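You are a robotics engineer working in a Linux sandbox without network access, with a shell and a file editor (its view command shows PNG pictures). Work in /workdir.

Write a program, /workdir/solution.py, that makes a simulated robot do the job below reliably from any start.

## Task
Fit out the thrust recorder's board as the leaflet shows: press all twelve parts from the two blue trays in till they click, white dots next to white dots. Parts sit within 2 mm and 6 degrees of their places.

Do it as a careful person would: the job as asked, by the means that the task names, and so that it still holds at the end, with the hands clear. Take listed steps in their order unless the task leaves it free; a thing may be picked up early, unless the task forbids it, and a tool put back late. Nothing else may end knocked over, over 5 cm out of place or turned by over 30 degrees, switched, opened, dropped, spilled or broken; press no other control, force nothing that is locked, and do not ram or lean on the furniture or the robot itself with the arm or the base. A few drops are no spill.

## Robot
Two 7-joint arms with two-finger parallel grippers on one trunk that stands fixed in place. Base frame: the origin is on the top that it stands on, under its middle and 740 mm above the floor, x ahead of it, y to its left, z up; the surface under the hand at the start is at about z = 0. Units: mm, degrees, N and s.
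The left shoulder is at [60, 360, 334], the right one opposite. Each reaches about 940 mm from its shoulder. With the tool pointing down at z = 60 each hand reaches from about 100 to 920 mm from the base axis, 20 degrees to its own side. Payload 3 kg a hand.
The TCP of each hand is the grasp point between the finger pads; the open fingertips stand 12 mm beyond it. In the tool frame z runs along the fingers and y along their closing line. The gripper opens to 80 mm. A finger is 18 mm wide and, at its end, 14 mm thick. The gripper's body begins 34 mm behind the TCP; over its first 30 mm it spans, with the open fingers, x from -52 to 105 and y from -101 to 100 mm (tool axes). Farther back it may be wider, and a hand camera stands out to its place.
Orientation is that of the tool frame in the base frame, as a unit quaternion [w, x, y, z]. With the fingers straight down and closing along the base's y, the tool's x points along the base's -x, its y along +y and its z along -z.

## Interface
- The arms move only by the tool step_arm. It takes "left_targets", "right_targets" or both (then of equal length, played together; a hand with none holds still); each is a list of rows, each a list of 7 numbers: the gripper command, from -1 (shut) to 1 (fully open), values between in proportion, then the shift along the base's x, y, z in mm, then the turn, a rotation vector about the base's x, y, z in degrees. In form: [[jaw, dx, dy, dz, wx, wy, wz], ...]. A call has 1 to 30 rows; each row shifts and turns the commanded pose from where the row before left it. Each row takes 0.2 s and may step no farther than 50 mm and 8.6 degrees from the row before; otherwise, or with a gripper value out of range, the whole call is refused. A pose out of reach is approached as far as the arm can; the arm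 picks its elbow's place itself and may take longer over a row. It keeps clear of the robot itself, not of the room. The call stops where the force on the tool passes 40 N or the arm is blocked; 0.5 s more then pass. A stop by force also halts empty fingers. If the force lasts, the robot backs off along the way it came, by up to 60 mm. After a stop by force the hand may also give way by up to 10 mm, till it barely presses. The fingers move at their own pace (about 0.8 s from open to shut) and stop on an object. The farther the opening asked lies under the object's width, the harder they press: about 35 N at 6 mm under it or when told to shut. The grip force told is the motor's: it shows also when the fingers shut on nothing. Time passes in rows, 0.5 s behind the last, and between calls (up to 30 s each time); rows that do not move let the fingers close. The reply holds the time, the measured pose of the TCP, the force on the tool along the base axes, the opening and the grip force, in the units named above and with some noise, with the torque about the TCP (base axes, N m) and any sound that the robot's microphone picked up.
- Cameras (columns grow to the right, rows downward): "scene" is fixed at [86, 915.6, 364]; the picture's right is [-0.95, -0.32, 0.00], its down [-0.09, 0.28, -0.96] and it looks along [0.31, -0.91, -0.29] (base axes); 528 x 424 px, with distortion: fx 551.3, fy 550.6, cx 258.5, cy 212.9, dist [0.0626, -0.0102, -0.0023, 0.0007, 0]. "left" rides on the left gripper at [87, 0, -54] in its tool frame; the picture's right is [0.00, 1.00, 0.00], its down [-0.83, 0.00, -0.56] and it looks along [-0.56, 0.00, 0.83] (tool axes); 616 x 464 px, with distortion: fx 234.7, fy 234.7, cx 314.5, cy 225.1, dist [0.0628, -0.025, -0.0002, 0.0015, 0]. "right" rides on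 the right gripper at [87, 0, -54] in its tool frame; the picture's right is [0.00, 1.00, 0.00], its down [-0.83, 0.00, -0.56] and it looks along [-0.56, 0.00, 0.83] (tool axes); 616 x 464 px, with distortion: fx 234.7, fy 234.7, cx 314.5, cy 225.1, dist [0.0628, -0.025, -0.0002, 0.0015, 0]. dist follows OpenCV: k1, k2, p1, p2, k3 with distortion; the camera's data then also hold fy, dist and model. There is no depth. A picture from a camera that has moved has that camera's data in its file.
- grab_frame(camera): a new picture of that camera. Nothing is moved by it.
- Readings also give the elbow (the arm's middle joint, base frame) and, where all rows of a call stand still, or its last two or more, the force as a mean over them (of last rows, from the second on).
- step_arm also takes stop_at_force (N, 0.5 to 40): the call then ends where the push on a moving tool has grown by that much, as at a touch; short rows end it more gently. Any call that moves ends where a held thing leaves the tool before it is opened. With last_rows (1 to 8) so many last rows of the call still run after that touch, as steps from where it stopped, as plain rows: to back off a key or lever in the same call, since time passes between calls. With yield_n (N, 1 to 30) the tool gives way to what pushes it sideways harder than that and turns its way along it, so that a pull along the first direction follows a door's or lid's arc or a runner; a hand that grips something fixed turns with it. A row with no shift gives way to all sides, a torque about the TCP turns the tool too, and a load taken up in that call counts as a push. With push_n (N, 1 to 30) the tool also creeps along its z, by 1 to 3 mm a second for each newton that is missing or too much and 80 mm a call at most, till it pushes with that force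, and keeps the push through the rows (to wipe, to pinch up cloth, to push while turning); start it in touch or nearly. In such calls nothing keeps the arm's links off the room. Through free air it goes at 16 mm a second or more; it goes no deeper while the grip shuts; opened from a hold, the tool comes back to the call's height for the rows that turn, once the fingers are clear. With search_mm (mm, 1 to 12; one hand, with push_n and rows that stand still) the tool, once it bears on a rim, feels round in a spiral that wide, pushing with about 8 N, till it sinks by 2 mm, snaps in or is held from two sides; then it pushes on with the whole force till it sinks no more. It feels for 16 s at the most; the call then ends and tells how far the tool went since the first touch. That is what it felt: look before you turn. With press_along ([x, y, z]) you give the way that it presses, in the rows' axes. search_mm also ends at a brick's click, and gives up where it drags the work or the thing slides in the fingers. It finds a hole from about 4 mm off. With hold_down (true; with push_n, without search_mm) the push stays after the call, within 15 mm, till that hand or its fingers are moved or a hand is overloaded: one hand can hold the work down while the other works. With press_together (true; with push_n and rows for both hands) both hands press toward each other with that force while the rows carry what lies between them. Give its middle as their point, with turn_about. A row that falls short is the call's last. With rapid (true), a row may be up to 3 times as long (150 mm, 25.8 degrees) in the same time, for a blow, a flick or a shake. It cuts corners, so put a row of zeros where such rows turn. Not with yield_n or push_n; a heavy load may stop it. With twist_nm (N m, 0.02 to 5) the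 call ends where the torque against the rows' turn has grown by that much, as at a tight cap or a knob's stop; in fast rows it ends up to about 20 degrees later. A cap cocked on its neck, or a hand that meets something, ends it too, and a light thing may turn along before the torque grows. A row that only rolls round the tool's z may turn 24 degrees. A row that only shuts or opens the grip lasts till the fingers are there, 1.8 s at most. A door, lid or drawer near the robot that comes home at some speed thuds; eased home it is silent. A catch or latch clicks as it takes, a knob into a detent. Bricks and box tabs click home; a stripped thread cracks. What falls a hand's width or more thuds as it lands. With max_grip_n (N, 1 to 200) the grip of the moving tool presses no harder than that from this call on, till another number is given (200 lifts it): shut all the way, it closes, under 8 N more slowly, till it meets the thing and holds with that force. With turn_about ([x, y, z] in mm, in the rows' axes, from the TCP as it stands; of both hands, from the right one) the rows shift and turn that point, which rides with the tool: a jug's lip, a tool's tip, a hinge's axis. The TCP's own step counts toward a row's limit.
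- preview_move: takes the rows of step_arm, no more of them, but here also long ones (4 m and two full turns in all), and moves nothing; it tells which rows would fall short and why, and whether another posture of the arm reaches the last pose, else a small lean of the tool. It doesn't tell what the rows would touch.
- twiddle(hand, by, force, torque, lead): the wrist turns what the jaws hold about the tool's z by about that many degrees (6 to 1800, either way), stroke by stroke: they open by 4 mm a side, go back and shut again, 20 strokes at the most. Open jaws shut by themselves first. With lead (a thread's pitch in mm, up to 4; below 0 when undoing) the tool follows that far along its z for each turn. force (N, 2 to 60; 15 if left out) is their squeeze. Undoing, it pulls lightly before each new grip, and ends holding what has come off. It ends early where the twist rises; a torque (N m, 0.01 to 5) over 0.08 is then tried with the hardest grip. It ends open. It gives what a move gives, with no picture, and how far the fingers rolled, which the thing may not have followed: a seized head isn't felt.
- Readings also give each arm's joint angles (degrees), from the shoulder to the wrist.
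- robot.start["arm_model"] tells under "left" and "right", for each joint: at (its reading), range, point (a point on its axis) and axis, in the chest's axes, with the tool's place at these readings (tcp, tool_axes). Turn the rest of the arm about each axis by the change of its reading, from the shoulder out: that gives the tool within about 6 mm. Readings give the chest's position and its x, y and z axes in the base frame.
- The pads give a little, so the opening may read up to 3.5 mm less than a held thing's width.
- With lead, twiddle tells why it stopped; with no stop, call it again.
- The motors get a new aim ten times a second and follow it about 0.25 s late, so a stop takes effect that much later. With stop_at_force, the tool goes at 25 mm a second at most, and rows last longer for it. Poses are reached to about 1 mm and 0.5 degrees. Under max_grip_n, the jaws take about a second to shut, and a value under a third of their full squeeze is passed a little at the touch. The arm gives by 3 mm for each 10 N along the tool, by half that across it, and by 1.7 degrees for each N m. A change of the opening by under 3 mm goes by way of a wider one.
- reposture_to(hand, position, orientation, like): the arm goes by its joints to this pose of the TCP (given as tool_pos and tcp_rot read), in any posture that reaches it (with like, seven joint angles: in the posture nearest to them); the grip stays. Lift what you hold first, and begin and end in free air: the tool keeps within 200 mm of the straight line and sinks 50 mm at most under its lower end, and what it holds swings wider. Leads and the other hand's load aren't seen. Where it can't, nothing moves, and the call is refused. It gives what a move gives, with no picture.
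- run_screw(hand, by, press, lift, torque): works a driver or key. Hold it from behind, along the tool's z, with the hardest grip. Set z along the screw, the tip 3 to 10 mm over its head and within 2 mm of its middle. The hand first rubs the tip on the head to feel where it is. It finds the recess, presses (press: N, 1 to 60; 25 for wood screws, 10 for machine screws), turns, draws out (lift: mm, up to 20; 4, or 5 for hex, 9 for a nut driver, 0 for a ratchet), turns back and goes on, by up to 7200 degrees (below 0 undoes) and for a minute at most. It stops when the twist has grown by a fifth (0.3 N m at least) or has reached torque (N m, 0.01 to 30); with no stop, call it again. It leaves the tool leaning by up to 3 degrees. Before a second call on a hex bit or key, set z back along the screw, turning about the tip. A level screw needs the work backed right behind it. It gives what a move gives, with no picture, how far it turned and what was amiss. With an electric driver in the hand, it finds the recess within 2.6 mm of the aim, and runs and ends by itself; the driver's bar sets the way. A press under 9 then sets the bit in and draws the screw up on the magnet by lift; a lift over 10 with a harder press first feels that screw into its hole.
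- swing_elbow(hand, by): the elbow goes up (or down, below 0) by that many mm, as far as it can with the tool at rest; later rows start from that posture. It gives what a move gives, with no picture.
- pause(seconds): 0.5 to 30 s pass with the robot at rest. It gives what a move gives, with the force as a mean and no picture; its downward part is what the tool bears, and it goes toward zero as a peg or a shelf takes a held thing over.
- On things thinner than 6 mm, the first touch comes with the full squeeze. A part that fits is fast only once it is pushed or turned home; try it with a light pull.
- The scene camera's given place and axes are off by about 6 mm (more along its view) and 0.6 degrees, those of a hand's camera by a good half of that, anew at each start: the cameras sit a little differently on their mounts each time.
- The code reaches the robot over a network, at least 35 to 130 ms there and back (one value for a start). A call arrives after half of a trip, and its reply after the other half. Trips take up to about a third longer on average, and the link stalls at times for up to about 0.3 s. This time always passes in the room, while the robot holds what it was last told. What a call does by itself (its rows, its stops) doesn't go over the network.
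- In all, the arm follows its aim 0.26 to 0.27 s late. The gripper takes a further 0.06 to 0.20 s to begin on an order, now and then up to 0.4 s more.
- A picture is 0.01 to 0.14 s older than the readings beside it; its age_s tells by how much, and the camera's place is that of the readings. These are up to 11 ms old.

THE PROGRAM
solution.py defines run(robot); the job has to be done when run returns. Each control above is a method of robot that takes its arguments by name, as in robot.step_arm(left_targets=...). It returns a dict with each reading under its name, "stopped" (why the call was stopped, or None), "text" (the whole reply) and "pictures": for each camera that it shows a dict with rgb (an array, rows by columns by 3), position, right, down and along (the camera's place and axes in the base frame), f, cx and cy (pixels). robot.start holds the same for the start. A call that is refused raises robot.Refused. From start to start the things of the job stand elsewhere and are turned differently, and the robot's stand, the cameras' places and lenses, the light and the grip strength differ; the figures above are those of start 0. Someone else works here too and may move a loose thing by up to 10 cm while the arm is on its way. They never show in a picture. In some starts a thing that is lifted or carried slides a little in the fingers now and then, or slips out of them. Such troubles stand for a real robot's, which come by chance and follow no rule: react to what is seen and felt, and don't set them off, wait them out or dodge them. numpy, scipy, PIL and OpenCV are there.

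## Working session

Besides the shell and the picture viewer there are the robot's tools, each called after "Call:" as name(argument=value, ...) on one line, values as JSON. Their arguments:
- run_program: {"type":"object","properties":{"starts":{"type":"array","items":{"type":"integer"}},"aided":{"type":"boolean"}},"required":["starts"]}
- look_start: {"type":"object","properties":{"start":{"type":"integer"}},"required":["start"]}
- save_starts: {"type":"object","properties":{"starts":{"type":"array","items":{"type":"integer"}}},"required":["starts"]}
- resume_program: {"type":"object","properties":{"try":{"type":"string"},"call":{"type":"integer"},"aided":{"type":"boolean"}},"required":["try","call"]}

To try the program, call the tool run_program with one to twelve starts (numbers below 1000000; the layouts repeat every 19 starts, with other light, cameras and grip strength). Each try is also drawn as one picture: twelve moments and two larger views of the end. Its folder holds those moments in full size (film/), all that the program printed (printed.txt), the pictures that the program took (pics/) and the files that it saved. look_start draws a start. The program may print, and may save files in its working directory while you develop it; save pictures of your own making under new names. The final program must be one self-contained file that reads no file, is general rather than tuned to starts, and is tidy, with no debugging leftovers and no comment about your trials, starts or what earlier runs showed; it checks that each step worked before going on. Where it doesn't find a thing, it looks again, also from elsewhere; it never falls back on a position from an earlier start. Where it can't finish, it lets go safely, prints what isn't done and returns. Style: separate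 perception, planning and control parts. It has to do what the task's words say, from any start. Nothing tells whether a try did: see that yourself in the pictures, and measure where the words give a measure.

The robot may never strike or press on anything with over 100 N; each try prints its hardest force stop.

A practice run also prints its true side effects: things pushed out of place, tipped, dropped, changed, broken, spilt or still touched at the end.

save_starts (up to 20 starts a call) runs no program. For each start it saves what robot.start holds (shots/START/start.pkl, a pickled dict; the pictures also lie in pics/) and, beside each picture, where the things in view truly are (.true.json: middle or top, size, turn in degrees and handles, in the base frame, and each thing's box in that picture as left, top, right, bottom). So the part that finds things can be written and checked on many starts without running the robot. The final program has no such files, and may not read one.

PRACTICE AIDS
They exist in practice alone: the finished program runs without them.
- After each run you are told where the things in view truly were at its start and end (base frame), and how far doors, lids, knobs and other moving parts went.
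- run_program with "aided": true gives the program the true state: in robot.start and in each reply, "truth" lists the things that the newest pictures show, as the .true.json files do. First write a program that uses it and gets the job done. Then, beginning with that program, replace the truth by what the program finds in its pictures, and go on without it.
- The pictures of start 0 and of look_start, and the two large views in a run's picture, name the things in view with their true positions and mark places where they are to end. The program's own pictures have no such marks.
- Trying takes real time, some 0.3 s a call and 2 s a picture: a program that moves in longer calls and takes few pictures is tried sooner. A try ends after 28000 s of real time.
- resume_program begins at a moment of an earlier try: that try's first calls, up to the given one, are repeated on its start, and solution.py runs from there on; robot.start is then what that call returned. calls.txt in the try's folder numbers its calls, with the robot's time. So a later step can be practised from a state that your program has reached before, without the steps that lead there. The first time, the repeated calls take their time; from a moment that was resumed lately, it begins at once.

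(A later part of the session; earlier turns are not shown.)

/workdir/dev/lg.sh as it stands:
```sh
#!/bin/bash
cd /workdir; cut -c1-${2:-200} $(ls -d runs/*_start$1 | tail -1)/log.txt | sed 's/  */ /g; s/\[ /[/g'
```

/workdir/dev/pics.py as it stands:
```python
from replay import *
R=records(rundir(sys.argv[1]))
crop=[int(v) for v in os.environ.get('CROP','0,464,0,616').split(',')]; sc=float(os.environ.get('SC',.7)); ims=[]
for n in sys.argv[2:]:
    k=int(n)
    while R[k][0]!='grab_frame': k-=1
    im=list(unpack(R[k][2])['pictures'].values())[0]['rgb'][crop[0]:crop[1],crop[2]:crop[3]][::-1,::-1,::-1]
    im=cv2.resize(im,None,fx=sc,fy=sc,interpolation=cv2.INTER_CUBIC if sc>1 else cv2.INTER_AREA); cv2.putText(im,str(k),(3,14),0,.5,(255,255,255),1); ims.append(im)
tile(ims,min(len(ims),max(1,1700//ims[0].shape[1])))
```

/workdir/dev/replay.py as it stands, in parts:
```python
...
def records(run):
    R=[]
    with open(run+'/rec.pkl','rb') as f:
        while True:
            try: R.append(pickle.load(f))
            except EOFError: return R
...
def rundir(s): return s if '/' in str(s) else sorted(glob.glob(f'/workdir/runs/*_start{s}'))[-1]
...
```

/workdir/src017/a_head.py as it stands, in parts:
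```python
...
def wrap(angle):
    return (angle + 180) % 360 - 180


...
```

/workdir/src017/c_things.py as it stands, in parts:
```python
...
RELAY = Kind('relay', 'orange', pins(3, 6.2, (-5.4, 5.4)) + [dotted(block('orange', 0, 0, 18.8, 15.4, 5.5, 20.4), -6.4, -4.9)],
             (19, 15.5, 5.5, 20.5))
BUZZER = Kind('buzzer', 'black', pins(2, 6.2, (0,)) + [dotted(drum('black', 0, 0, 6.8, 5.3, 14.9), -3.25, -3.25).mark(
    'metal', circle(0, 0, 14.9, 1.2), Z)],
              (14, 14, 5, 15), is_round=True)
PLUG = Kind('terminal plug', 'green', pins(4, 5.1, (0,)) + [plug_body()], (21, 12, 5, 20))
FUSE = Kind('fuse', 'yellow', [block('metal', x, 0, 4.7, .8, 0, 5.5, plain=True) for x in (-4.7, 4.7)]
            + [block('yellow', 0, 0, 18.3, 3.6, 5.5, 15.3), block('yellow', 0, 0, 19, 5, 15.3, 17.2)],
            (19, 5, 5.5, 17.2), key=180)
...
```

```bash
cd /workdir; cat src/f_parts.py
```

```text
# ======================================================================================================================
# Perception: a close look at a part
# ======================================================================================================================

def in_plain_light(view, hidden):
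    """A view as it would be in even light, judged by the table and the trays where they are not hidden."""
    red, green, blue = np.moveaxis(view.rgb + 1e-3, -1, 0)
    wood = (1.1 * green < red) & (red < 1.6 * green) & (.45 * green < blue) & (blue < .85 * green)
    tray = (1.2 * red < blue) & (blue < 1.9 * red) & (1.1 * red < green) & (1.04 * green < blue)
    weight = (((wood | tray) & view.clear & ~hidden) + 1e-4).astype(np.float32)
    level = green / np.where(tray, PAINTS['tray'].colour[1], PAINTS['wood'].colour[1]).astype(np.float32)
    sums = cv2.resize(np.dstack([level * weight, weight]), None, fx=.125, fy=.125, interpolation=cv2.INTER_AREA)
    sums = blur(sums, 3.) + .03 * blur(sums, 12.)
    plain = copy.copy(view)
    plain.rgb = view.rgb / cv2.resize(sums[..., 0] / sums[..., 1], view.size[::-1])[..., None]
    return plain


def rests(kind):
    """The ways in which a part may lie, each with how unlikely it is: on its pins, a side, an end or its head."""
    upright, head = (np.eye(3), 0.), (rot(X * 180), 1.)
    if kind.is_flat:
        return [upright, head] + [(rot(X * 70 * sign), 2.) for sign in (1, -1)]
    if kind.is_round:
        return [upright, head, (rot(X * 90), .5)]
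    signs = (1, -1) if kind.key == 360 else (1,)
    return [upright, head] + [(rot(axis * 90 * sign), odds) for axis, odds in ((X, 0.), (Y, 1.)) for sign in signs]


def lowest(kind, pose):
    """The height of a part's lowest point."""
    return float(pose(kind.shape.corners)[:, 2].min())


class Evidence:
    """For the pixels of a patch, how much better each material explains them than what is known to be there."""

    FLOOR = .3

    def __init__(self, patch, known):
        self.patch, self.view, self.maps = patch, patch.view, {}
        self.ground = sum(PAINTS[name].likelihood(patch.image) for name in ('wood', 'tray')) / 2
        for shape, pose in known:
            for material, mask in self.masks(shape, pose).items():
                near = grow(mask, 2)
                self.ground[near] = np.maximum(self.ground[near], PAINTS[material].likelihood(patch.image[near]))

    def masks(self, shape, pose):
        """For each material of a shape, the pixels that it covers."""
        if self.view.depth(pose(shape.box)).min() < 20:
            return {}
        self.patch.shape = shape
        names = sorted(set(shape.materials))
        canvas = np.array([0] + [names.index(name) + 1 for name in shape.materials], np.uint8)[self.patch.draw(pose)]
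        seen = np.flatnonzero(np.bincount(canvas.ravel()))
        return {names[number - 1]: canvas == number for number in seen if number}

    def of(self, material):
        if material not in self.maps:
            odds = (PAINTS[material].likelihood(self.patch.image) + self.FLOOR) / (self.ground + self.FLOOR)
            self.maps[material] = (np.log(odds) * self.patch.clear * (material != 'pin')).astype(np.float32)
        return self.maps[material]

    def scores(self, shape, pose, reach):
        """The evidence for a shape at a pose, for each shift of its drawing by up to so many pixels."""
        total = np.zeros((2 * reach + 1,) * 2, np.float32)
        for material, mask in self.masks(shape, pose).items():
            x, y, width, height = cv2.boundingRect(mask.astype(np.uint8))
            field = np.pad(self.of(material), reach)[y:y + height + 2 * reach, x:x + width + 2 * reach]
            total += cv2.matchTemplate(field, mask[y:y + height, x:x + width].astype(np.float32), cv2.TM_CCORR)
        return total

    def marks(self, kind, pose):
        """The evidence for white dots and dark holes, in light or shade: how they differ from the face round them."""
        masks, total = self.masks(kind.shape, pose), 0.
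        for material, measure in (('dot', self.patch.image.min(2) + .03), ('hole', 1 / (self.patch.image.max(2) + .03))):
            if material in masks and kind.colour in masks:
                mark = masks[material] & self.patch.clear
                ring = masks[kind.colour] & grow(mark, 3) & ~grow(mark, 1)
                if ring.any():
                    total += float(np.clip(np.log(measure[mark] / np.median(measure[ring])) / .04 - 3, -5, 10).sum())
        return total

    def comb(self, shape, pose):
        """The evidence for a few pins, which mirror all colours: how they stand out from the gaps between them."""
        pins, *gaps = (self.masks(shape, pose @ Pose(shift * X)).get('pin') for shift in (0, 2.55, -2.55))
        if pins is None or any(gap is None for gap in gaps):
            return 0.
        step = self.patch.image[pins].mean(0) - np.mean([self.patch.image[gap].mean(0) for gap in gaps], axis=0)
        return float(pins.sum() * min(norm(step) / .02, 8))

    def details(self, kind, pose):
        """The evidence for those small things that tell which way round a part is."""
        return self.marks(kind, pose) + (kind in (PLUG, BUZZER) and self.comb(kind.shape, pose))


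def gather(views, place, radius, known):
    """The evidence round a place in each of the views that show it."""
    room = Shape([block('', 0, 0, 2 * radius, 2 * radius, -14, 18)])
    return [Evidence(patch, known) for patch in (Patch(view, room, Pose(place), 4) for view in views) if patch.usable]


def weigh(clues, kind, pose):
    """The evidence for a part at a pose: in all, and for each pixel that it covers."""
    layers = [clue.of(material)[mask & clue.patch.clear] for clue in clues
              for material, mask in clue.masks(kind.shape, pose).items()]
    total = float(sum(layer.sum() for layer in layers))
    return total + sum(clue.details(kind, pose) for clue in clues), total / max(sum(layer.size for layer in layers), 100)


def fit_part(kind, views, pose, slack, steps=COARSE_TO_FINE, axes=np.eye(3)):
    return align([Patch(view, kind.shape, pose) for view in views], pose, np.array(slack, float), steps, axes)


def rough_poses(kind, clues, place, floor, reach):
    """For every way of lying and every turn, the best place near the given one; the likeliest first."""
    shape, span = kind.shape, np.arange(-reach, reach + .1, .7)
    offsets = np.stack(np.meshgrid(span, span, [0, 2, 4, 6.5, 9, 12]), -1).reshape(-1, 3)
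    guesses = []
    for rest, odds in rests(kind):
        middle = np.array([*place[:2], floor - lowest(kind, Pose(-rest @ shape.middle, rest))])
        shifts = [np.round(clue.view.project(middle + offsets) - clue.view.project(middle)).astype(int) for clue in clues]
        for yaw in range(0, kind.key if abs(rest[2, 2]) > .5 else 360, 12):
            turn = rot(Z * yaw) @ rest
            pose, total = Pose(middle - turn @ shape.middle, turn), 0
            for clue, shift in zip(clues, shifts):
                most = abs(shift).max()
                total = total + clue.scores(shape, pose, most)[shift[:, 1] + most, shift[:, 0] + most]
            guesses.append((total.max() * (1 - .03 * odds), odds, pose.shifted(offsets[total.argmax()])))
    return sorted(guesses, key=first, reverse=True)


def likely_starts(kind, clues, place, floor, reach):
    """The few likeliest rough poses that are quite unlike each other, with how unlikely each way of lying is."""
    starts = []
    for _, odds, pose in rough_poses(kind, clues, place, floor, reach):
        if len(starts) < 6 - 2 * kind.is_round and all(kind.turn_of_outline(pose, other) > 35 for _, other in starts):
            starts.append((odds, pose))
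    if kind.is_round:
        odds, pose = starts[0]
        starts.append((odds, pose @ Pose(2 * kind.body.mean(0), rot(X * 180))))
    return starts


def best_roll(kind, clues, pose):
    """The turn about its own axis that brings a part's dot and pins to where the views show them."""
    return max((Pose(R=rot(Z * roll)) for roll in range(0, kind.key, 10 if kind.is_round else 180)),
               key=lambda turn: sum(clue.details(kind, pose @ turn) for clue in clues))


Finding = collections.namedtuple('Finding', 'kind pose strength margin')


def recognise(kinds, views, place, floor, known, reach=7):
    """Which of the kinds lies near a place, and how, by views in plain light. None if none of them does.

    The finding's strength is its evidence for each pixel, its margin the share by which it beats any other reading.
    """
    clues = gather(views, [*place[:2], floor + 10], max(kind.radius for kind in kinds) + reach, known)
    if len(clues) < min(len(views), 2):
        return None
    found = []
    for kind in kinds:
        for odds, pose in likely_starts(kind, clues, place, floor, reach):
            pose = fit_part(kind, views, pose, [4, 4, 3, .1, .1, 8], (2., 1., 1., 0., 0., 0.))
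            if kind is BUZZER:
                pose = pose @ best_roll(kind, clues, pose)
            found.append((weigh(clues, kind, pose)[0] * (1 - .03 * odds), odds, kind, pose))
    for _, odds, kind, pose in sorted(found, key=first, reverse=True)[:3]:
        tilted = fit_part(kind, views, pose, [4, 4, 4, 15, 15, 8])
        if norm(pose.twist_to(tilted)[3:5]) > 7 + 8 * kind.is_round:
            found.append((weigh(clues, kind, tilted)[0] * (.98 - .03 * odds), odds, kind, tilted))
    evidence, _, kind, pose = max(found, key=first)
    rival = max([0] + [one[0] for one in found if one[2] is not kind or kind.turn_of_outline(one[3], pose) > 45])
    pose = fit_part(kind, views, pose, [4, 4, 3, .1, .1, 30], FINE)
    strength = min(weigh([clue], kind, pose)[1] for clue in clues)
    return Finding(kind, pose, strength, 1 - rival / evidence) if strength > .6 else None


def refit(kind, views, pose, known, slack):
    """A part's pose by new views, given a close one; and the strength of the evidence for it in the last view."""
    pose = fit_part(kind, views, pose, slack)
    return pose, weigh(gather(views[-1:], pose(kind.shape.middle), kind.radius + 3, known), kind, pose)[1]


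def slid_to_fit(kind, views, pose, direction, reach):
    """A pose slid along a direction to where the views show the part. Fingers beside the part don't mislead this."""
    patches = [patch for patch in (Patch(view, kind.shape, pose, 28) for view in views) if patch.usable]

    def misfit(slide):
        return sum(patch.blotchiness(pose.shifted(slide * direction)) + .02 * abs(slide) for patch in patches)

    return pose.shifted(direction * min(sorted(np.arange(-reach, reach + .1, .5), key=abs), key=misfit))


def fit_grip(view, kind, grip):
    """A held part's pose in the tool's frame, given the one it had.

    One view tells little about distance, so the part is taken to be as deep in the fingers as before.
    """
    pose = slid_to_fit(kind, [view], view.tool @ grip, view.tool.R[:, 0], 7)
    return view.tool.inv() @ fit_part(kind, [view], pose, [1, 1, .05, .3, .3, 1], (0.,) * 4, view.tool.R)


def fit_offered(kind, givers_view, views, pose):
    """A part that one hand holds out, by that hand's view and the other's views of its top.

    Gives its pose, the turn about its axis that puts its dot right, and the evidence for that dot.
    """
    pose = slid_to_fit(kind, views, pose, unit(pose(kind.shape.middle) - givers_view.camera.p), 6)
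    pose = fit_part(kind, [givers_view] + views, pose, [2, 2, 2, 1.5, 1.5, 1.5], (1., 1., 0., 0., 0., 0.))
    clues = gather(views, pose(kind.shape.middle), kind.radius + 3, ())
    facing = best_roll(kind, clues, pose)
    if kind.is_round:
        facing = pose.inv() @ fit_part(kind, views, pose @ facing, [.01, .01, .01, .01, .01, 10], FINE, pose.R)
    return pose, facing, sum(clue.marks(kind, pose @ facing) for clue in clues)
```

```bash
cd /workdir/dev; export OMP_NUM_THREADS=1; python3 - <<'E'
from replay import *
R=records(rundir(51))
for n0 in (896,962,1033,1107):
    print(n0,[(R[n][2]['right_gripper_width'],R[n][2]['right_ft_force']) for n in range(n0-3,n0+1) if R[n][0]=='step_arm'])
print(PLUG.body,PLUG.height,BUZZER.body,BUZZER.height,RELAY.body,RELAY.height,FUSE.body,FUSE.height)
E
./lg.sh 51 200 | sed -n '292,334p' | grep "pick\|recog" | cut -c1-160; echo; ./lg.sh 40 200 | grep -B6 "proper hold" | cut -c1-160 | grep -v " pv "; echo;  ./lg.sh 52 200 | grep -B14 "proper hold\|has turned" | cut -c1-170 | grep -v " pv \|follow_b"
```

```text
896 [(28.1, [-1.0, -0.6, 0.3]), (14.1, [0.8, 1.0, 1.1]), (14.1, [0.7, 0.2, 0.6]), (28.1, [-0.8, 0.0, 0.6])]
962 [(28.0, [-0.1, -0.1, 0.7]), (13.9, [0.5, -0.4, 1.0]), (13.9, [0.2, 0.3, 0.4]), (28.2, [-0.6, -0.5, 0.6])]
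1033 [(28.2, [0.4, 0.6, 0.3]), (14.3, [0.4, 0.4, 3.9]), (14.3, [0.5, 1.7, 3.5]), (28.6, [-0.6, 0.2, 0.7])]
1107 [(28.6, [0.2, 0.4, 1.4]), (14.1, [-1.1, 0.7, 1.4]), (14.1, [-0.2, 0.5, 0.5]), (28.4, [-0.2, 0.2, 0.5])]
[[-10.5  -6.    5. ]
 [ 10.5   6.   20. ]] 19.8 [[-7. -7.  5.]
 [ 7.  7. 15.]] 14.9 [[-9.5  -7.75  5.5 ]
 [ 9.5   7.75 20.5 ]] 20.4 [[-9.5 -2.5  5.5]
 [ 9.5  2.5 17.2]] 17.2
1008 recognise 1v terminal plug [207.7 -365.2 7.2] y-178 up[-0.2 -1. -0.2] low-2.1 s3.9 m0.26 TRUE d[0.7 0.8 1.2] dyaw -1 tilt 90 
1012 recognise 2v terminal plug [207.2 -366.3 6.9] y-177 up[-0. -1. 0.] low1.1 s1.7 m0.37 TRUE d[0.2 -0.3 0.9] dyaw 0 tilt 90 (4s)
1023 pick right [204.6 -366.4 20.7] y3 t45 in part [2.6 -14.3 9.9] open 28 cost 11.0
1082 recognise 1v terminal plug [207.5 -363.9 7.3] y-179 up[-0. -1. -0.] low1.5 s4.4 m0.28 TRUE d[0.5 0.1 1.3] dyaw -0 tilt 90 
1085 recognise 2v terminal plug [207.4 -363.9 7.5] y-179 up[-0. -1. 0.] low1.7 s1.7 m0.36 TRUE d[0.4 0.1 1.5] dyaw 0 tilt 90 (4s)
1096 pick right [207.8 -363.9 20.9] y1 t45 in part [-0.4 -14.3 9.9] open 28 cost 10.2

 170 press True h0.0 [398.7 28.7 37.6] y-90 t0 6.8/0 6.1/1 5.2/2 4.3/3 3.9/6 3.4/6 2.1/9 0.5/8 0.0/8 0.0/2 side [-0.5 -0. ] F [-3. -3.] 
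 173 refit 1v [0.2 -0.4 0. 0. ] s4.0 TRUE d[0.8 -0.6 0.1] dyaw 0 tilt 0 
 173 ===== FUSE t=312 cpu=94
 180 pick right [376.4 -190.4 20.1] y-40 t45 in part [-15.4 13.2 8.6] open 23 cost 10.7
 181 refit 3v [0. -0.3 -0.1 0.1] s3.9 TRUE d[-0.3 -0.8 0.8] dyaw -0 tilt 87 
 183 ease_in short -0.2 off [-0.4 0.8 -0.1] F [0.3 -0.3 0.7] 
 186 !!! SETBACK in grip the right hand did not get a proper hold of the fuse

 745 fit_offered [0.3 0.2 0.4 -0.8 0.4 -0.2] facing 0 dot 2208 TRUE d[-0.2 0.8 0. ] dyaw 0 tilt 45 
 747 ease_in short -0.2 off [-0.5 1.2 0.2] F [0.5 0.5 -0.3] 
 749 grip w 20.3/21.0 F [-1.6 0.6 1.2] 
 757 fit_grip [0.1 0.2 0. -0. 0.2 -0.2] marks [2627, 47] TRUE d[0.2 0.2 -0.4] dyaw 0 tilt 1 
 766 heard: snap
 768 press True h0.3 [365.6 16. 44.4] y-0 t0 7.3/0 6.6/1 5.0/2 4.7/4 4.0/5 3.1/6 2.6/8 0.8/8 0.3/12 0.3/6 side [-0.2 0. ] F [2. 1.] 
 771 refit 1v [0.3 -0.4 0. -0. ] s2.8 TRUE d[-0.1 -0.2 -0.2] dyaw 0 tilt 0 
 771 ===== POWER t=1180 cpu=278
 774 recognise 1v terminal plug [470.4 129.5 5.7] y-29 up[-0. 1. -0.] low-0.1 s4.9 m0.10 TRUE d[-0.6 0.5 -0.3] dyaw -1 tilt 90 
 778 recognise 2v terminal plug [470.5 129.4 6.2] y-28 up[-0. 1. -0.] low0.4 s4.0 m0.07 TRUE d[-0.5 0.4 0.2] dyaw -0 tilt 90 
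 783 pick left [468.8 130.2 19.3] y-28 t12 in part [-1.9 13.1 9.9] open 28 cost 6.0
 784 refit 3v [0. 0.1 -0.1 0.1] s4.5 TRUE d[-0.5 0.4 0.1] dyaw -0 tilt 90 
 786 ease_in short -0.3 off [-0.5 0.7 0.4] F [-0.3 0.9 0. ] 
 789 !!! SETBACK in grip the left hand did not get a proper hold of the terminal plug
 792 make_safe done 
 821 note_all leaflet [512. 78. 0.] trays [[365.0, 344.0], [365.0, -166.0]]
 knob[222, -16] ampl[472, 131] knob[10, -57]? knob[10, 56]? knob[74, 263]? (10s)
 821 ===== POWER t=1245 cpu=299
 828 recognise 1v terminal plug [472.6 134. 5.3] y-30 up[-0. 1. -0.] low-0.6 s5.0 m0.11 TRUE d[-0.4 -0. -0.7] dyaw -0 tilt 90 
 831 recognise 2v terminal plug [472.7 133.8 6.4] y-30 up[-0. 1. -0.] low0.6 s4.0 m0.07 TRUE d[-0.3 -0.2 0.4] dyaw 0 tilt 90 
 835 pick left [471. 134.8 19.4] y-30 t12 in part [-1.9 13.1 9.9] open 28 cost 6.0
 836 refit 3v [0.2 0.2 -0. 0. ] s4.7 TRUE d[-0.2 0. 0.2] dyaw 0 tilt 90 
 840 ease_in short -0.6 off [-1. -0. 0.8] F [-0.2 0.8 0.1] 
 842 grip w 18.8/19.8 F [-0.1 -0.2 1.8] 
 843 !!! SETBACK in pick the terminal plug has turned in the left hand
```

```bash
cd /workdir/dev; ./lg.sh 56 260 | awk '/===== FUSE/{f=1} /does not go in/{print; exit} f' | grep -v " pv " | head -50
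```

```text
 210 ===== FUSE t=376 cpu=120
 214 stop row 12 (right hand): the arm was blocked (forearm on something outside)
 214 !!! SETBACK in find the right hand did not get where it was sent (stopped in row 12 (right hand): the arm was blocked (forearm on something outside); the commanded pose is now the measured one)
 216 make_safe done 
 242 follow_board True 0.41 [0.2 0.4 -0.1 -0. ] 
 242 note_all leaflet [522. 240. 0.] trays [[365.0, 495.0], [353.0, -24.0]]
 cloc[352, 561] ampl[313, -115] knob[234, 273] curr[328, -30] rela[379, -12] disp[372, 485] proc[541, 485] knob[126, 506] fuse[266, 233] ampl[246, 492] knob[10, -55]? knob[76, -265]? knob[76, 266]? disp[349, 473]? cloc[368, 567]? curr[316, -42]? fuse[260,
 242 ===== FUSE t=413 cpu=134
 248 recognise 1v fuse [266.9 232.8 9.9] y121 up[0. 0. 1.] low1.3 s3.8 m0.27 TRUE d[-0.1 -0.2 0.9] dyaw 1 tilt 0 
 251 recognise 2v fuse [266.9 232.8 9. ] y121 up[0. 0. 1.] low0.4 s3.6 m0.36 TRUE d[-0.1 -0.2 -0. ] dyaw 1 tilt 0 
 251 recognise 2v knob [234.9 272.5 7.9] y-3 up[-0. -0. 1.] low0.6 s2.4 m0.57 TRUE d[-0.1 -0.5 -0.1] dyaw -76 tilt 0 (4s)
 255 pick right [266.9 232.8 19.4] y-239 t0 in part [0. 0. 19.] open 13 cost 0.0
 256 refit 3v [-0. -0. -0.1 0.1] s3.7 TRUE d[-0.1 -0.2 -0.1] dyaw 1 tilt 0 
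 258 ease_in short -0.2 off [-0.4 0. 0.2] F [-1. 0.6 -0.1] 
 260 grip w 4.1/5.0 F [-0.7 0.3 -0.3] 
 264 fit_grip [-1.7 0.6 -0. -0. -0.1 -0.5] marks [0, 0] TRUE d[-1.6 0.6 -0.2] dyaw 0 tilt 1 
 264 follow_board False 0.26 [0. 0. 0. 0.] 
 267 search_board 0.37 [394. 239. 0.] -106 
 270 fit_grip [0.9 -0.1 0. 0. 0. -0.5] marks [0, 0] TRUE d[-0.8 0.9 -0.8] dyaw 1 tilt 1 
 270 follow_board False 0.23 [0. 0. 0. 0.] 
 273 search_board 0.38 [394. 239. 0.] -105 
 276 fit_grip [3.2 0. 0. -0. -0.1 -0.2] marks [0, 0] TRUE d[7.4 0.9 -2.8] dyaw 1 tilt 0 
 276 follow_board True 0.25 [-0.2 1.2 0.5 -0.5] 
 279 fit_grip [-0.7 0.2 0. -0.1 -0.1 0. ] marks [0, 0] TRUE d[7.8 1.2 -2.1] dyaw 2 tilt 0 
 279 follow_board True 0.27 [-0.1 -0.5 -0.1 -0. ] 
 291 press False h6.3 [418.7 161.9 38.8] y73 t0 7.0/1 6.8/3 6.7/5 6.8/6 6.4/11 6.3/12 6.6/4 side [-2.2 -0.6] F [-0. 1.] 
 292 is_held_down False [0.7 0.5 -0.3] 
 296 fit_grip [-0. 0. -0. -0.1 -0.1 0. ] marks [0, 0] TRUE d[7.1 0.7 -2. ] dyaw 2 tilt 0 
 296 follow_board False 0.26 [0. 0. 0. 0.] 
 299 search_board 0.37 [395. 239. 0.] -105 
 302 fit_grip [0.3 0. -0. -0.1 -0.1 0.1] marks [0, 0] TRUE d[7.4 1.3 -2.8] dyaw 2 tilt 1 
 302 follow_board True 0.26 [-0.7 0.6 0.5 -0.5] 
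 310 press False h6.3 [418.9 162.3 38.9] y73 t0 7.1/1 6.8/2 6.4/6 6.3/8 6.3/10 6.3/11 6.6/3 side [-2.4 -0.4] F [1. 1.] 
 311 is_held_down False [-0.6 0.4 0.8] 
 316 fit_grip [-4.7 -0.6 0. -0.1 0.1 0.1] marks [0, 0] TRUE d[3.3 -0.2 -2.9] dyaw 1 tilt 0 
 318 stop row 7 (right hand): TOUCH
 320 feel_grip_depth [-4.7 -0.6 2.2] 
 323 fit_grip [1.2 0.6 -0. -0. -0.1 -0.2] marks [0, 0] TRUE d[4.3 0.6 -0.3] dyaw 1 tilt 1 
 323 follow_board False 0.27 [0. 0. 0. 0.] 
 326 search_board 0.38 [394. 239. 0.] -105 
 329 fit_grip [0.2 0.1 -0. -0. -0.1 0.1] marks [0, 0] TRUE d[4.5 1.2 -0.2] dyaw 1 tilt 1 
 329 follow_board True 0.24 [-0.3 1. 0.5 -0.5] 
 346 press False h3.8 [418.1 159.4 41.1] y73 t1 6.9/-1 6.0/0 4.7/2 4.6/3 4.4/5 4.4/9 4.4/10 4.3/12 4.0/13 3.9/15 3.8/20 4.3/7 side [-2.6 -0.5] F [1. 1.] 
 347 is_held_down False [0.3 0.4 2.4] 
 351 fit_grip [-0.2 0.1 0. -0.1 -0.1 0.3] marks [0, 0] TRUE d[4. 1.2 -0.2] dyaw 1 tilt 1 
 351 follow_board False 0.27 [0. 0. 0. 0.] 
 354 search_board 0.38 [395. 239. 0.] -106 
 357 fit_grip [0.1 -0. -0. -0.1 -0.1 -0.1] marks [0, 0] TRUE d[3.9 0.7 -0.9] dyaw 0 tilt 1 
 357 follow_board True 0.26 [-1. 0.7 0.6 -0.1] 
 373 press False h4.0 [418.4 160.7 41.1] y74 t1 7.9/0 6.6/1 5.0/1 4.5/3 4.4/5 4.5/6 4.4/9 4.4/10 4.3/13 4.3/14 4.2/17 4.1/18 4.0/20 4.5/7 side [-2.9 -0.8] F [0. 1.] 
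```

```bash
cd /workdir; cat src/e_board.py; cd dev; ./lg.sh 56 150 | awk '/does not go in/{f=1} f' | grep "=====\|SETB\|press\|SKIP" | cut -c1-110 | head -30; SC=1 python3 pics.py 56 264 276 323 >/dev/null
```

```text
# ======================================================================================================================
# Perception: the board, and each camera's true place on its hand
# ======================================================================================================================

class Chart:
    """A level rectangle of the room as a picture: columns grow along x and rows along y."""

    def __init__(self, low, high, pitch):
        self.low, self.pitch = np.array(low[:2], float), pitch
        self.size = tuple(np.ceil((np.array(high[:2]) - self.low) / pitch).astype(int)[::-1])

    def places(self, pixels, z=0.):
        flat = np.asarray(pixels, float) * self.pitch + self.low
        return np.concatenate([flat, np.full(flat.shape[:-1] + (1,), float(z))], axis=-1)

    def pixels(self, points):
        return (np.asarray(points, float)[..., :2] - self.low) / self.pitch

    def grid(self, z):
        return self.places(np.dstack(np.mgrid[:self.size[0], :self.size[1]][::-1]), z)

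    def lay_out(self, views, z):
        """The views projected on a level, each place from the nearest camera that sees it; and where that is any."""
        grid = self.grid(z)
        image, nearest = np.zeros(self.size + (3,), np.float32), np.full(self.size, np.inf)
        for view in views:
            distance = np.where(view.sees(grid), np.linalg.norm(grid - view.camera.p, axis=2), np.inf)
            source = blur(view.rgb, max(.3, .4 * self.pitch * view.focal[0] / view.camera.p[2]))
            warped = cv2.remap(source, view.project(grid).astype(np.float32), None, cv2.INTER_LINEAR)
            image[distance < nearest] = warped[distance < nearest]
            nearest = np.minimum(nearest, distance)
        return image, np.isfinite(nearest)


def contrast(image, known, sigma):
    """How much each pixel differs from its surroundings, whatever the light."""
    weight = known.astype(np.float32)[..., None]
    level = np.log(image + .1)
    return weight * np.clip(level - blur(level * weight, sigma) / np.maximum(blur(weight, sigma), 1e-3), -.8, .8)


def best_match(image, pattern):
    """Where a pattern fits a picture best: the likeness, from -1 to 1, and the pixel of the pattern's first corner."""
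    _, product, _, (x, y) = cv2.minMaxLoc(cv2.matchTemplate(image, pattern, cv2.TM_CCORR))
    under = image[y:y + pattern.shape[0], x:x + pattern.shape[1]][pattern.any(axis=2)]
    return product / max(norm(under) * norm(pattern), 1e-6), np.array([x, y])


def board_shapes(seated):
    """What is to be seen of the board: the shape of each socket, or of the part in it, in the board's frame."""
    return [socket.fitted if socket in seated else socket.shape for socket in SOCKETS]


def paint_board(project, eye, size, seated):
    """The board in its plain colours, and the pixels that it covers."""
    image, known = np.zeros(size + (3,), np.float32), np.zeros(size, bool)
    for shape in [DECK] + sorted(board_shapes(seated), key=lambda shape: -norm(shape.middle - eye)):
        canvas = shape.draw(project(shape.corners), eye, size)
        colours = np.array([PAINTS[material].colour for material in shape.materials])
        image[canvas > 0] = colours[canvas[canvas > 0] - 1]
        known |= canvas > 0
    return image, known


def search_board(view, seated):
    """Looks for the board, turned any way, in a view from above. Gives its likeness and its rough pose."""
    chart = Chart(view.camera.p - 340, view.camera.p + 340, 2.)
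    scene = contrast(*chart.lay_out([view], SOCKET_Z), 5.)
    sheet = Chart([-130, -130], [130, 130], .5)
    image, known = (cv2.resize(layer.astype(np.float32), None, fx=.25, fy=.25, interpolation=cv2.INTER_AREA)
                    for layer in paint_board(sheet.pixels, 1e4 * Z, sheet.size, seated))
    pattern = blur(contrast(image, known > .99, 5.), .8)
    middle = np.array([64.625, 64.625])
    found = []
    for yaw in range(0, 360, 4):
        turned = cv2.warpAffine(pattern, cv2.getRotationMatrix2D(tuple(middle), -yaw, 1), pattern.shape[:2])
        likeness, corner = best_match(scene, turned)
        found.append((likeness, Pose(chart.places(corner + middle), rot(Z * yaw))))
    best = max(found, key=first)[1]
    rival = max((one for one in found if norm(best.twist_to(one[1])[3:]) > 30), key=first)[1]
    return max((track_board(view, pose, seated) for pose in (best, rival)), key=first)


def shift_board(view, board, seated, reach=14):
    """Shifts a rough pose of the board to where a view shows it. Gives the likeness and that pose."""
    image, known = paint_board(lambda points: view.project(board(points)), board.inv()(view.camera.p), view.size, seated)
    known &= view.clear
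    if known.sum() < 2000:
        return 0., board
    x, y, width, height = cv2.boundingRect(known.astype(np.uint8))
    pattern = blur(contrast(image, known, 8.), 1.)[y:y + height, x:x + width]
    scene = np.pad(contrast(view.rgb, view.clear & grow(known, 3), 8.), ((reach, reach), (reach, reach), (0, 0)))
    likeness, corner = best_match(scene[y:y + height + 2 * reach, x:x + width + 2 * reach], pattern)
    middle = np.argwhere(known).mean(0)[::-1]
    return likeness, board.shifted(view.on_level(middle + corner - reach, DECK_Z) - view.on_level(middle, DECK_Z))


def track_board(view, board, seated):
    """As shift_board, and turns the pose too for as long as the likeness grows."""
    best = shift_board(view, board, seated)
    for step in (1.2, -1.2):
        for _ in range(5):
            turned = shift_board(view, Pose(best[1].p, rot(Z * step) @ best[1].R), seated)
            if turned[0] <= best[0]:
                break
            best = turned
    return best


def board_patches(view, board, seated):
    """A patch for each socket in view; its neighbours are kept out of it."""
    shapes = board_shapes(seated)
    outlines = [grow(view.outline(shape, board), 2) for shape in shapes]
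    layers = np.sum(outlines, axis=0)
    patches = [Patch(view, shape, board, 8, layers > outline) for shape, outline in zip(shapes, outlines)
               if view.depth(board(shape.box)).min() > 20]
    return [patch for patch in patches if patch.usable]


def fit_board(view, board, seated, steps=COARSE_TO_FINE):
    """The exact pose of the board in a view, given a close one; and the patches that it rests on."""
    patches = board_patches(view, board, seated)
    return align(patches, board, np.array([3, 3, .1, .1, .1, 2]), steps), patches


def calibrate(views, told, board):
    """Finds a camera's true pose on the tool, given the told one, from views of the empty board from several sides.

    The board's height must be known. Gives that pose, the board's and how badly the views disagree (about 1).
    """
    def likeness(depth):
        return sum(shift_board(view.mounted(told @ Pose(depth * Z)), board, ())[0] for view in views[:3])

    eye, level = told @ Pose(max(range(-18, 19, 3), key=likeness) * Z), board
    for steps in (COARSE_TO_FINE[1:-2], FINE):
        sights = [sight_board(view.mounted(eye), board, steps) for view in views]

        def misfit(values):
            camera, pose = told @ Pose().nudged(values[:6]), level.nudged(values[6:])
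            gaps = [pose.twist_to(view.tool @ camera @ seen) @ root for view, (seen, root) in zip(views, sights)]
            return np.r_[np.concatenate(gaps), values / np.array([4, 4, 6, .6, .6, .6, 20, 20, .1, .1, .1, 5])]

        solution = least_squares(misfit, np.zeros(12), loss='soft_l1', f_scale=2.)
        eye, board = told @ Pose().nudged(solution.x[:6]), level.nudged(solution.x[6:])
    return eye, board, float(np.sqrt(np.mean(solution.fun ** 2)))


def sight_board(view, board, steps):
    """The empty board's pose in the camera's frame by one view alone, and the weights that this pose deserves."""
    pose = track_board(view, board, ())[1] if len(steps) > len(FINE) else board
    patches = board_patches(view, pose, ())
    pose = align(patches, pose, np.array([6, 6, 6, 2, 2, 2]), steps)
    weight = sum((patch.equations(pose)[0] for patch in patches), 1e-3 * np.eye(6))
    doubt = np.linalg.inv(weight) + np.diag([.12] * 3 + [.08] * 3) ** 2
    return view.camera.inv() @ pose, np.linalg.cholesky(np.linalg.inv(doubt))
 467 !!! SETBACK in seat the fuse does not go in
 477 !!! SETBACK in make_safe the right hand did not get where it was sent (stopped in row 10 (right hand): th
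 479 !!! SETBACK in make_safe the right hand did not get where it was sent (stopped in row 2 (right hand): the
 481 !!! SETBACK in make_safe the right hand did not get where it was sent (stopped in row 2 (right hand): the
 483 !!! SETBACK in make_safe the right hand did not get where it was sent (stopped in row 2 (right hand): the
 485 !!! SETBACK in make_safe the right hand did not get where it was sent (stopped in row 2 (right hand): the
 485 !!! SETBACK in fit giving up on FUSE
 485 ######## SKIPPING FUSE
 487 !!! SETBACK in make_safe the right hand did not get where it was sent (stopped in row 2 (right hand): the
 489 !!! SETBACK in make_safe the right hand did not get where it was sent (stopped in row 3 (right hand): the
 491 !!! SETBACK in make_safe the right hand did not get where it was sent (stopped in row 4 (right hand): the
 491 ===== CURRENT t=798 cpu=186
 528 press True h0.1 [430.3 205. 37.3] y74 t0 6.8/1 6.1/1 4.9/2 4.4/4 3.8/7 3.4/7 3.3/9 3.2/11 3.1/13 0.1/9 0.
 531 ===== CLOCK t=861 cpu=198
 561 !!! SETBACK in hand_over the right hand did not get where it was sent (stopped in row 11 (right hand): th
 599 ===== CLOCK t=960 cpu=222
 621 !!! SETBACK in hand_over the right hand did not get where it was sent (stopped in row 10 (right hand): th
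 657 ===== CLOCK t=1061 cpu=262
 682 !!! SETBACK in hand_over the right hand did not get where it was sent (stopped in row 10 (right hand): th
 718 ===== CLOCK t=1175 cpu=299
 785 press True h-0.4 [398.3 254. 37.5] y-106 t0 6.8/-1 5.8/-0 5.2/1 4.7/1 3.9/4 3.4/8 2.9/9 2.4/10 0.4/7 -0.4
 788 ===== CPU t=1313 cpu=325
 818 ===== CPU t=1377 cpu=336
 849 press True h0.3 [411.9 303.4 37.9] y-106 t0 6.7/-1 6.0/1 5.4/1 4.4/5 3.9/5 3.1/7 2.6/8 1.0/7 0.3/10 0.3/3
 852 ===== RELAY t=1426 cpu=345
 883 press True h-0.1 [385.9 210.6 40.1] y-16 t0 7.1/0 6.3/0 4.9/2 4.4/4 3.6/5 2.6/8 1.4/7 -0.0/7 -0.1/12 -0.1
 886 ===== BUZZER t=1477 cpu=353
 927 ===== BUZZER t=1571 cpu=381
 959 press True h0.1 [353.7 258.7 38.5] y-106 t0 6.8/-0 5.7/-0 4.7/0 3.6/0 1.6/1 0.1/-2 0.1/1 0.1/2 side [-0.5
 962 ===== DISPLAY t=1625 cpu=393
```

View /workdir/dev/v.png

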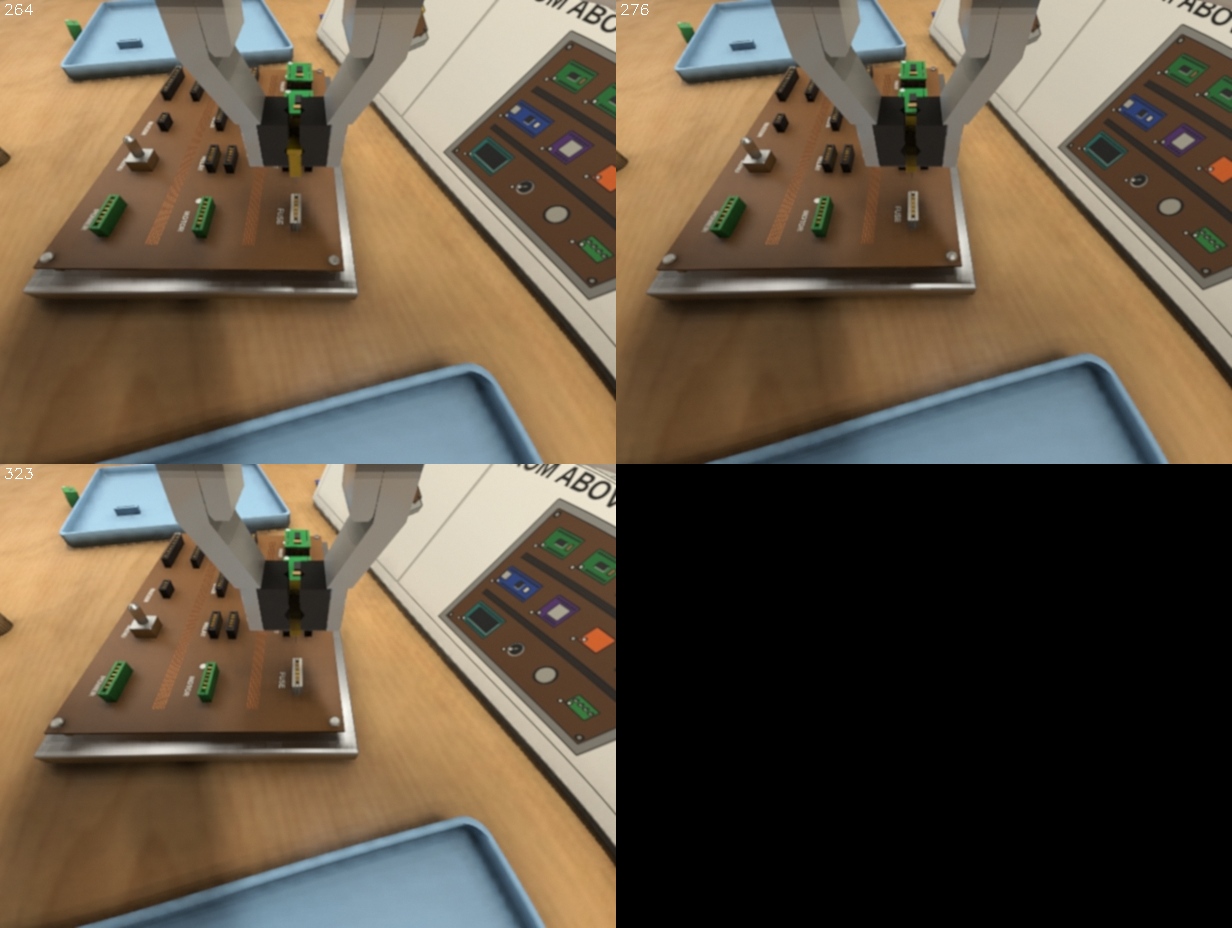

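```bash
cd /workdir/dev; for s in 39 46 47 49 51 52 54 56; do echo "-- $s"; ./lg.sh $s 260 | awk '/===== BUZZER/{f=1} /===== DISPLAY/{f=0} f' | grep "recognise 2v buz\|recognise 3v buz\|refit\|fit_grip\|fit_offered\|press" | sed 's/marks \[[^]]*\]//; s/\(press [A-Za-z]* h[-0-9.]*\).*side/\1 side/; s/up\[[^]]*\]//' | cut -c1-120 | tail -6; done; grep -n "BUZZER" ../src/c_things.py; sed -n '/^def buzzer/,/^$/p' ../src/c_things.py
```

```text
-- 39
 806 fit_offered [0. 0.6 0.5 -1.9 0.8 1.7] facing 4 dot 455 TRUE d[-0.4 3. 1.6] dyaw -3 tilt 45 
 821 fit_grip [3.1 0.1 0. 0. 0.1 -0.2]  TRUE d[3.7 0.1 -2.8] dyaw -1 tilt 2 
 841 press False h0.5 side [-3.5 -0.1] F [-3. -1.] 
 846 fit_grip [-2. 0.1 -0. -0.1 0. 0.6]  TRUE d[1.8 -0.1 -2. ] dyaw -3 tilt 4 
 856 press True h2.0 side [1.2 -0.2] F [6. -1.] 
 859 refit 1v [-0.5 -0.1 0. 3.8] s0.5 TRUE d[-0.6 -0. 0.2] dyaw 1 tilt 0 
-- 46
 512 recognise 2v buzzer [245. 112.1 11.8] y40  low4.3 s2.0 m0.14 TRUE d[0. 0.1 -0.2] dyaw -3 tilt 0 
 517 refit 3v [-0. -0. -0.1 -0.3] s3.1 TRUE d[-0. 0. -0.2] dyaw -3 tilt 0 
 526 fit_grip [-0.7 -0. 0. 0. 0. 0. ]  TRUE d[-0.2 0.4 0.2] dyaw -3 tilt 0 
 535 press True h4.1 side [0.2 -0.4] F [3. -3.] 
 538 refit 1v [-0.2 -0.4 0. -6.8] s0.8 TRUE d[-0.6 -0.1 0.5] dyaw -3 tilt 0 
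-- 47
 860 recognise 2v buzzer [253. 336. 11.8] y-74  low4.4 s4.3 m0.17 TRUE d[-0. 0. -0.2] dyaw -3 tilt 0 
 869 refit 1v [-0.1 -0.1 0. -0.5] s2.0 TRUE d[-0.2 -0. -0.2] dyaw -4 tilt 0 
 877 fit_grip [-0.4 0.2 0. -0.1 0.2 0.8]  TRUE d[-0.7 -0.1 -0. ] dyaw -4 tilt 0 
 889 press True h0.6 side [-0.6 0.3] F [-1. 3.] 
 892 refit 1v [-0.3 0.7 0. -0.5] s1.7 TRUE d[0. 0.7 0.2] dyaw -5 tilt 0 
-- 49
 745 recognise 2v buzzer [331.7 511.4 7.2] y152  low-0.2 s4.3 m0.14 TRUE d[-0.3 -0.6 -0.8] dyaw -2 tilt 0 (5s)
 750 refit 3v [-0.1 0.3 0.2 0.2] s3.3 TRUE d[-0.3 -0.3 -0.2] dyaw -2 tilt 0 
-- 51
 535 recognise 2v buzzer [236.1 112.1 11.2] y99  low3.7 s4.7 m0.14 TRUE d[0.1 0.1 -0.8] dyaw 0 tilt 0 (4s)
 540 refit 3v [-0.1 -0.1 -0.1 -1.3] s4.6 TRUE d[0. 0. -0.6] dyaw -1 tilt 0 
 552 fit_grip [-0.9 -0. 0. 0. 0. 1.2]  TRUE d[-1.3 -0.1 0.3] dyaw -3 tilt 0 
 566 press True h0.0 side [-1. -0.1] F [-4. -0.] 
 569 refit 1v [-0.2 0.1 -0. -3.3] s0.5 TRUE d[-0.7 0.1 0. ] dyaw -5 tilt 0 
-- 52
 607 refit 1v [0. -0.5 -0. -0.1] s3.1 TRUE d[-0.3 -0. -0.1] dyaw 0 tilt 90 
 617 fit_grip [-1.5 -0. 0. 0.1 0.2 -1.4]  TRUE d[-1.8 -0.3 -0.1] dyaw 3 tilt 45 
 627 fit_offered [0.1 0.3 -0.2 -0.2 2.5 -4. ] facing -1 dot 808 TRUE d[-0.3 -0.9 1.1] dyaw -1 tilt 45 
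 641 fit_grip [1.7 0.2 0. -0. 0.2 0.6]  TRUE d[2.1 0.2 -1.4] dyaw -3 tilt 0 
 654 press True h1.4 side [1.6 0. ] F [3. 1.] 
 657 refit 1v [0.1 -0.2 0. -2.9] s0.9 TRUE d[-0. -0.2 0.2] dyaw -6 tilt 0 
-- 54
 948 recognise 2v buzzer [412.4 177.1 7.7] y111  low0.2 s3.3 m0.13 TRUE d[-0.6 0.1 -0.3] dyaw -4 tilt 0 
 953 refit 3v [-0. -0.1 -0.2 0.7] s3.5 TRUE d[-0.6 -0.1 -0.5] dyaw -3 tilt 0 
 962 fit_grip [-0.7 0.1 0. 0. 0.2 -0.8]  TRUE d[-0.8 -0.3 0.3] dyaw -5 tilt 1 
 976 press True h0.0 side [-0.9 -0.2] F [1. -0.] 
 979 refit 1v [-0.5 0.5 0. 2.3] s-0.0 TRUE d[-0.7 0.2 0.2] dyaw -2 tilt 0 
 982 refit 1v [0.2 -0.5 0. 5. ] s0.4 TRUE d[-0.4 -0.3 0.3] dyaw 0 tilt 0 
-- 56
 923 fit_grip [-0.1 0.3 0. 0. -0.1 -0.5]  TRUE d[-0.1 0.3 -0.2] dyaw -2 tilt 1 
 933 recognise 2v buzzer [190.1 10.9 7.8] y-59  low0.3 s3.6 m0.06 TRUE d[0.1 -0.1 -0.2] dyaw 0 tilt 0 
 938 refit 3v [-0. 0.1 -0. 0.7] s3.5 TRUE d[0.1 -0.1 -0.2] dyaw 1 tilt 0 
 948 fit_grip [-0.5 0.3 0. 0.1 0.1 -0.2]  TRUE d[-0.8 0.7 0.4] dyaw 1 tilt 1 
 959 press True h0.1 side [-0.5 0.1] F [-2. -2.] 
 962 refit 1v [-0.1 -0.2 -0. 1.7] s0.6 TRUE d[-0.4 -0.7 0.3] dyaw 2 tilt 0 
72:BUZZER = Kind('buzzer', 'black', pins(2, 6.2, (0,)) + [dotted(drum('black', 0, 0, 6.8, 5.3, 14.9), -3.25, -3.25).mark(
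81:KINDS = (AMPLIFIER, CURRENT, FUSE, CLOCK, PROCESSOR, RELAY, BUZZER, DISPLAY, PLUG, KNOB)
115:    Socket('BUZZER', BUZZER, -6, -44, 'black', 11.4, dot=(8, 7)),
```

```bash
cd /workdir/dev; export OMP_NUM_THREADS=1; sed -n 60,80p ../src/c_things.py | cut -c1-170; grep -h "recognise [23]v buzzer" ../runs/01[457]*/log.txt | grep "tilt 0" | sed 's/.*\] y\([-0-9]*\) up.*dyaw \([-0-9]*\) .*/\1:\2/' | tr '\n' ' '; echo; python3 - <<'E'
from replay import *
for d in sorted(glob.glob('../runs/01[457]*/rec.pkl')):
    R=records(d[:-8]); T={}
    for r in R:
        if isinstance(r[2],dict):
            for t in r[2].get('truth') or []: T[t['name']]=t
    b=T['recorder carrier board']; out=[]
    for n,t in T.items():
        if 'buzzer' in n and t['centre'][2]>25: out.append(wrap(t['yaw']-b['yaw']))
    print(d[8:-8],out,end='; ')
E
```

```text
        body.mark('hole', rectangle([x, -5.8, 10.9], 1.55 * X, 2.15 * Z), -Y)
    return body


AMPLIFIER = module('amplifier', 'green', 30, 20, 9, [('black', 0, 10, 5.1, 1.6), ('tan', 10, 3.1, 6, 1.5)])
CURRENT = module('current module', 'red', 26, 18, 8, [('black', 2, 10.4, 8.2, 3.5), ('metal', 10, 3, 8, 1.8)])
CLOCK = module('clock module', 'purple', 24, 22, 7, [('metal', 2, 13.1, 11.9, 3.4)])
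DISPLAY = module('display', 'teal', 42, 26, 14, [('glass', 1.6, 33.5, 15.7, 2.3)])
PROCESSOR = module('processor', 'blue', 44, 19, 15,
                   [('metal', -17.8, 8, 7.6, 3.8), ('black', 2.9, 7, 7, 1.2), ('white', 12.9, 4, 5, 2)])
RELAY = Kind('relay', 'orange', pins(3, 6.2, (-5.4, 5.4)) + [dotted(block('orange', 0, 0, 18.8, 15.4, 5.5, 20.4), -6.4, -4.9)],
             (19, 15.5, 5.5, 20.5))
BUZZER = Kind('buzzer', 'black', pins(2, 6.2, (0,)) + [dotted(drum('black', 0, 0, 6.8, 5.3, 14.9), -3.25, -3.25).mark(
    'metal', circle(0, 0, 14.9, 1.2), Z)],
              (14, 14, 5, 15), is_round=True)
PLUG = Kind('terminal plug', 'green', pins(4, 5.1, (0,)) + [plug_body()], (21, 12, 5, 20))
FUSE = Kind('fuse', 'yellow', [block('metal', x, 0, 4.7, .8, 0, 5.5, plain=True) for x in (-4.7, 4.7)]
            + [block('yellow', 0, 0, 18.3, 3.6, 5.5, 15.3), block('yellow', 0, 0, 19, 5, 15.3, 17.2)],
            (19, 5, 5.5, 17.2), key=180)
KNOB = Kind('knob', 'metal', [drum('ribs', 0, 0, 8.5, 0, 12.6), drum('cap', 0, 0, 8.1, 12.6, 14.6)],
            (17, 17, 0, 14.6), key=15, is_round=True, seat_z=26.)
-84:-143 57:-2 -68:-2 -68:-2 -68:-2 -67:-1 -68:-2 -68:-2 -67:-1 -68:-2 -67:-1 -145:-2 40:-3 -151:-2 40:-3 -74:-3 152:-2 99:0 175:-2 111:-4 103:-3 -59:0 
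014_start0 [0.0]; 015_start0 []; 015_start1 []; 015_start2 []; 015_start3 []; 015_start4 []; 015_start5 []; 015_start6 []; 015_start7 [3.0]; 015_start8 [1.0]; 015_start9 []; 017_start39 [3.0]; 017_start40 [2.0]; 017_start41 []; 017_start43 []; 017_start46 [-4.0]; 017_start47 [5.0]; 017_start49 [173.0]; 017_start50 []; 017_start51 [3.0]; 017_start52 [3.0]; 017_start54 [5.0]; 017_start56 [0.0]; 
```

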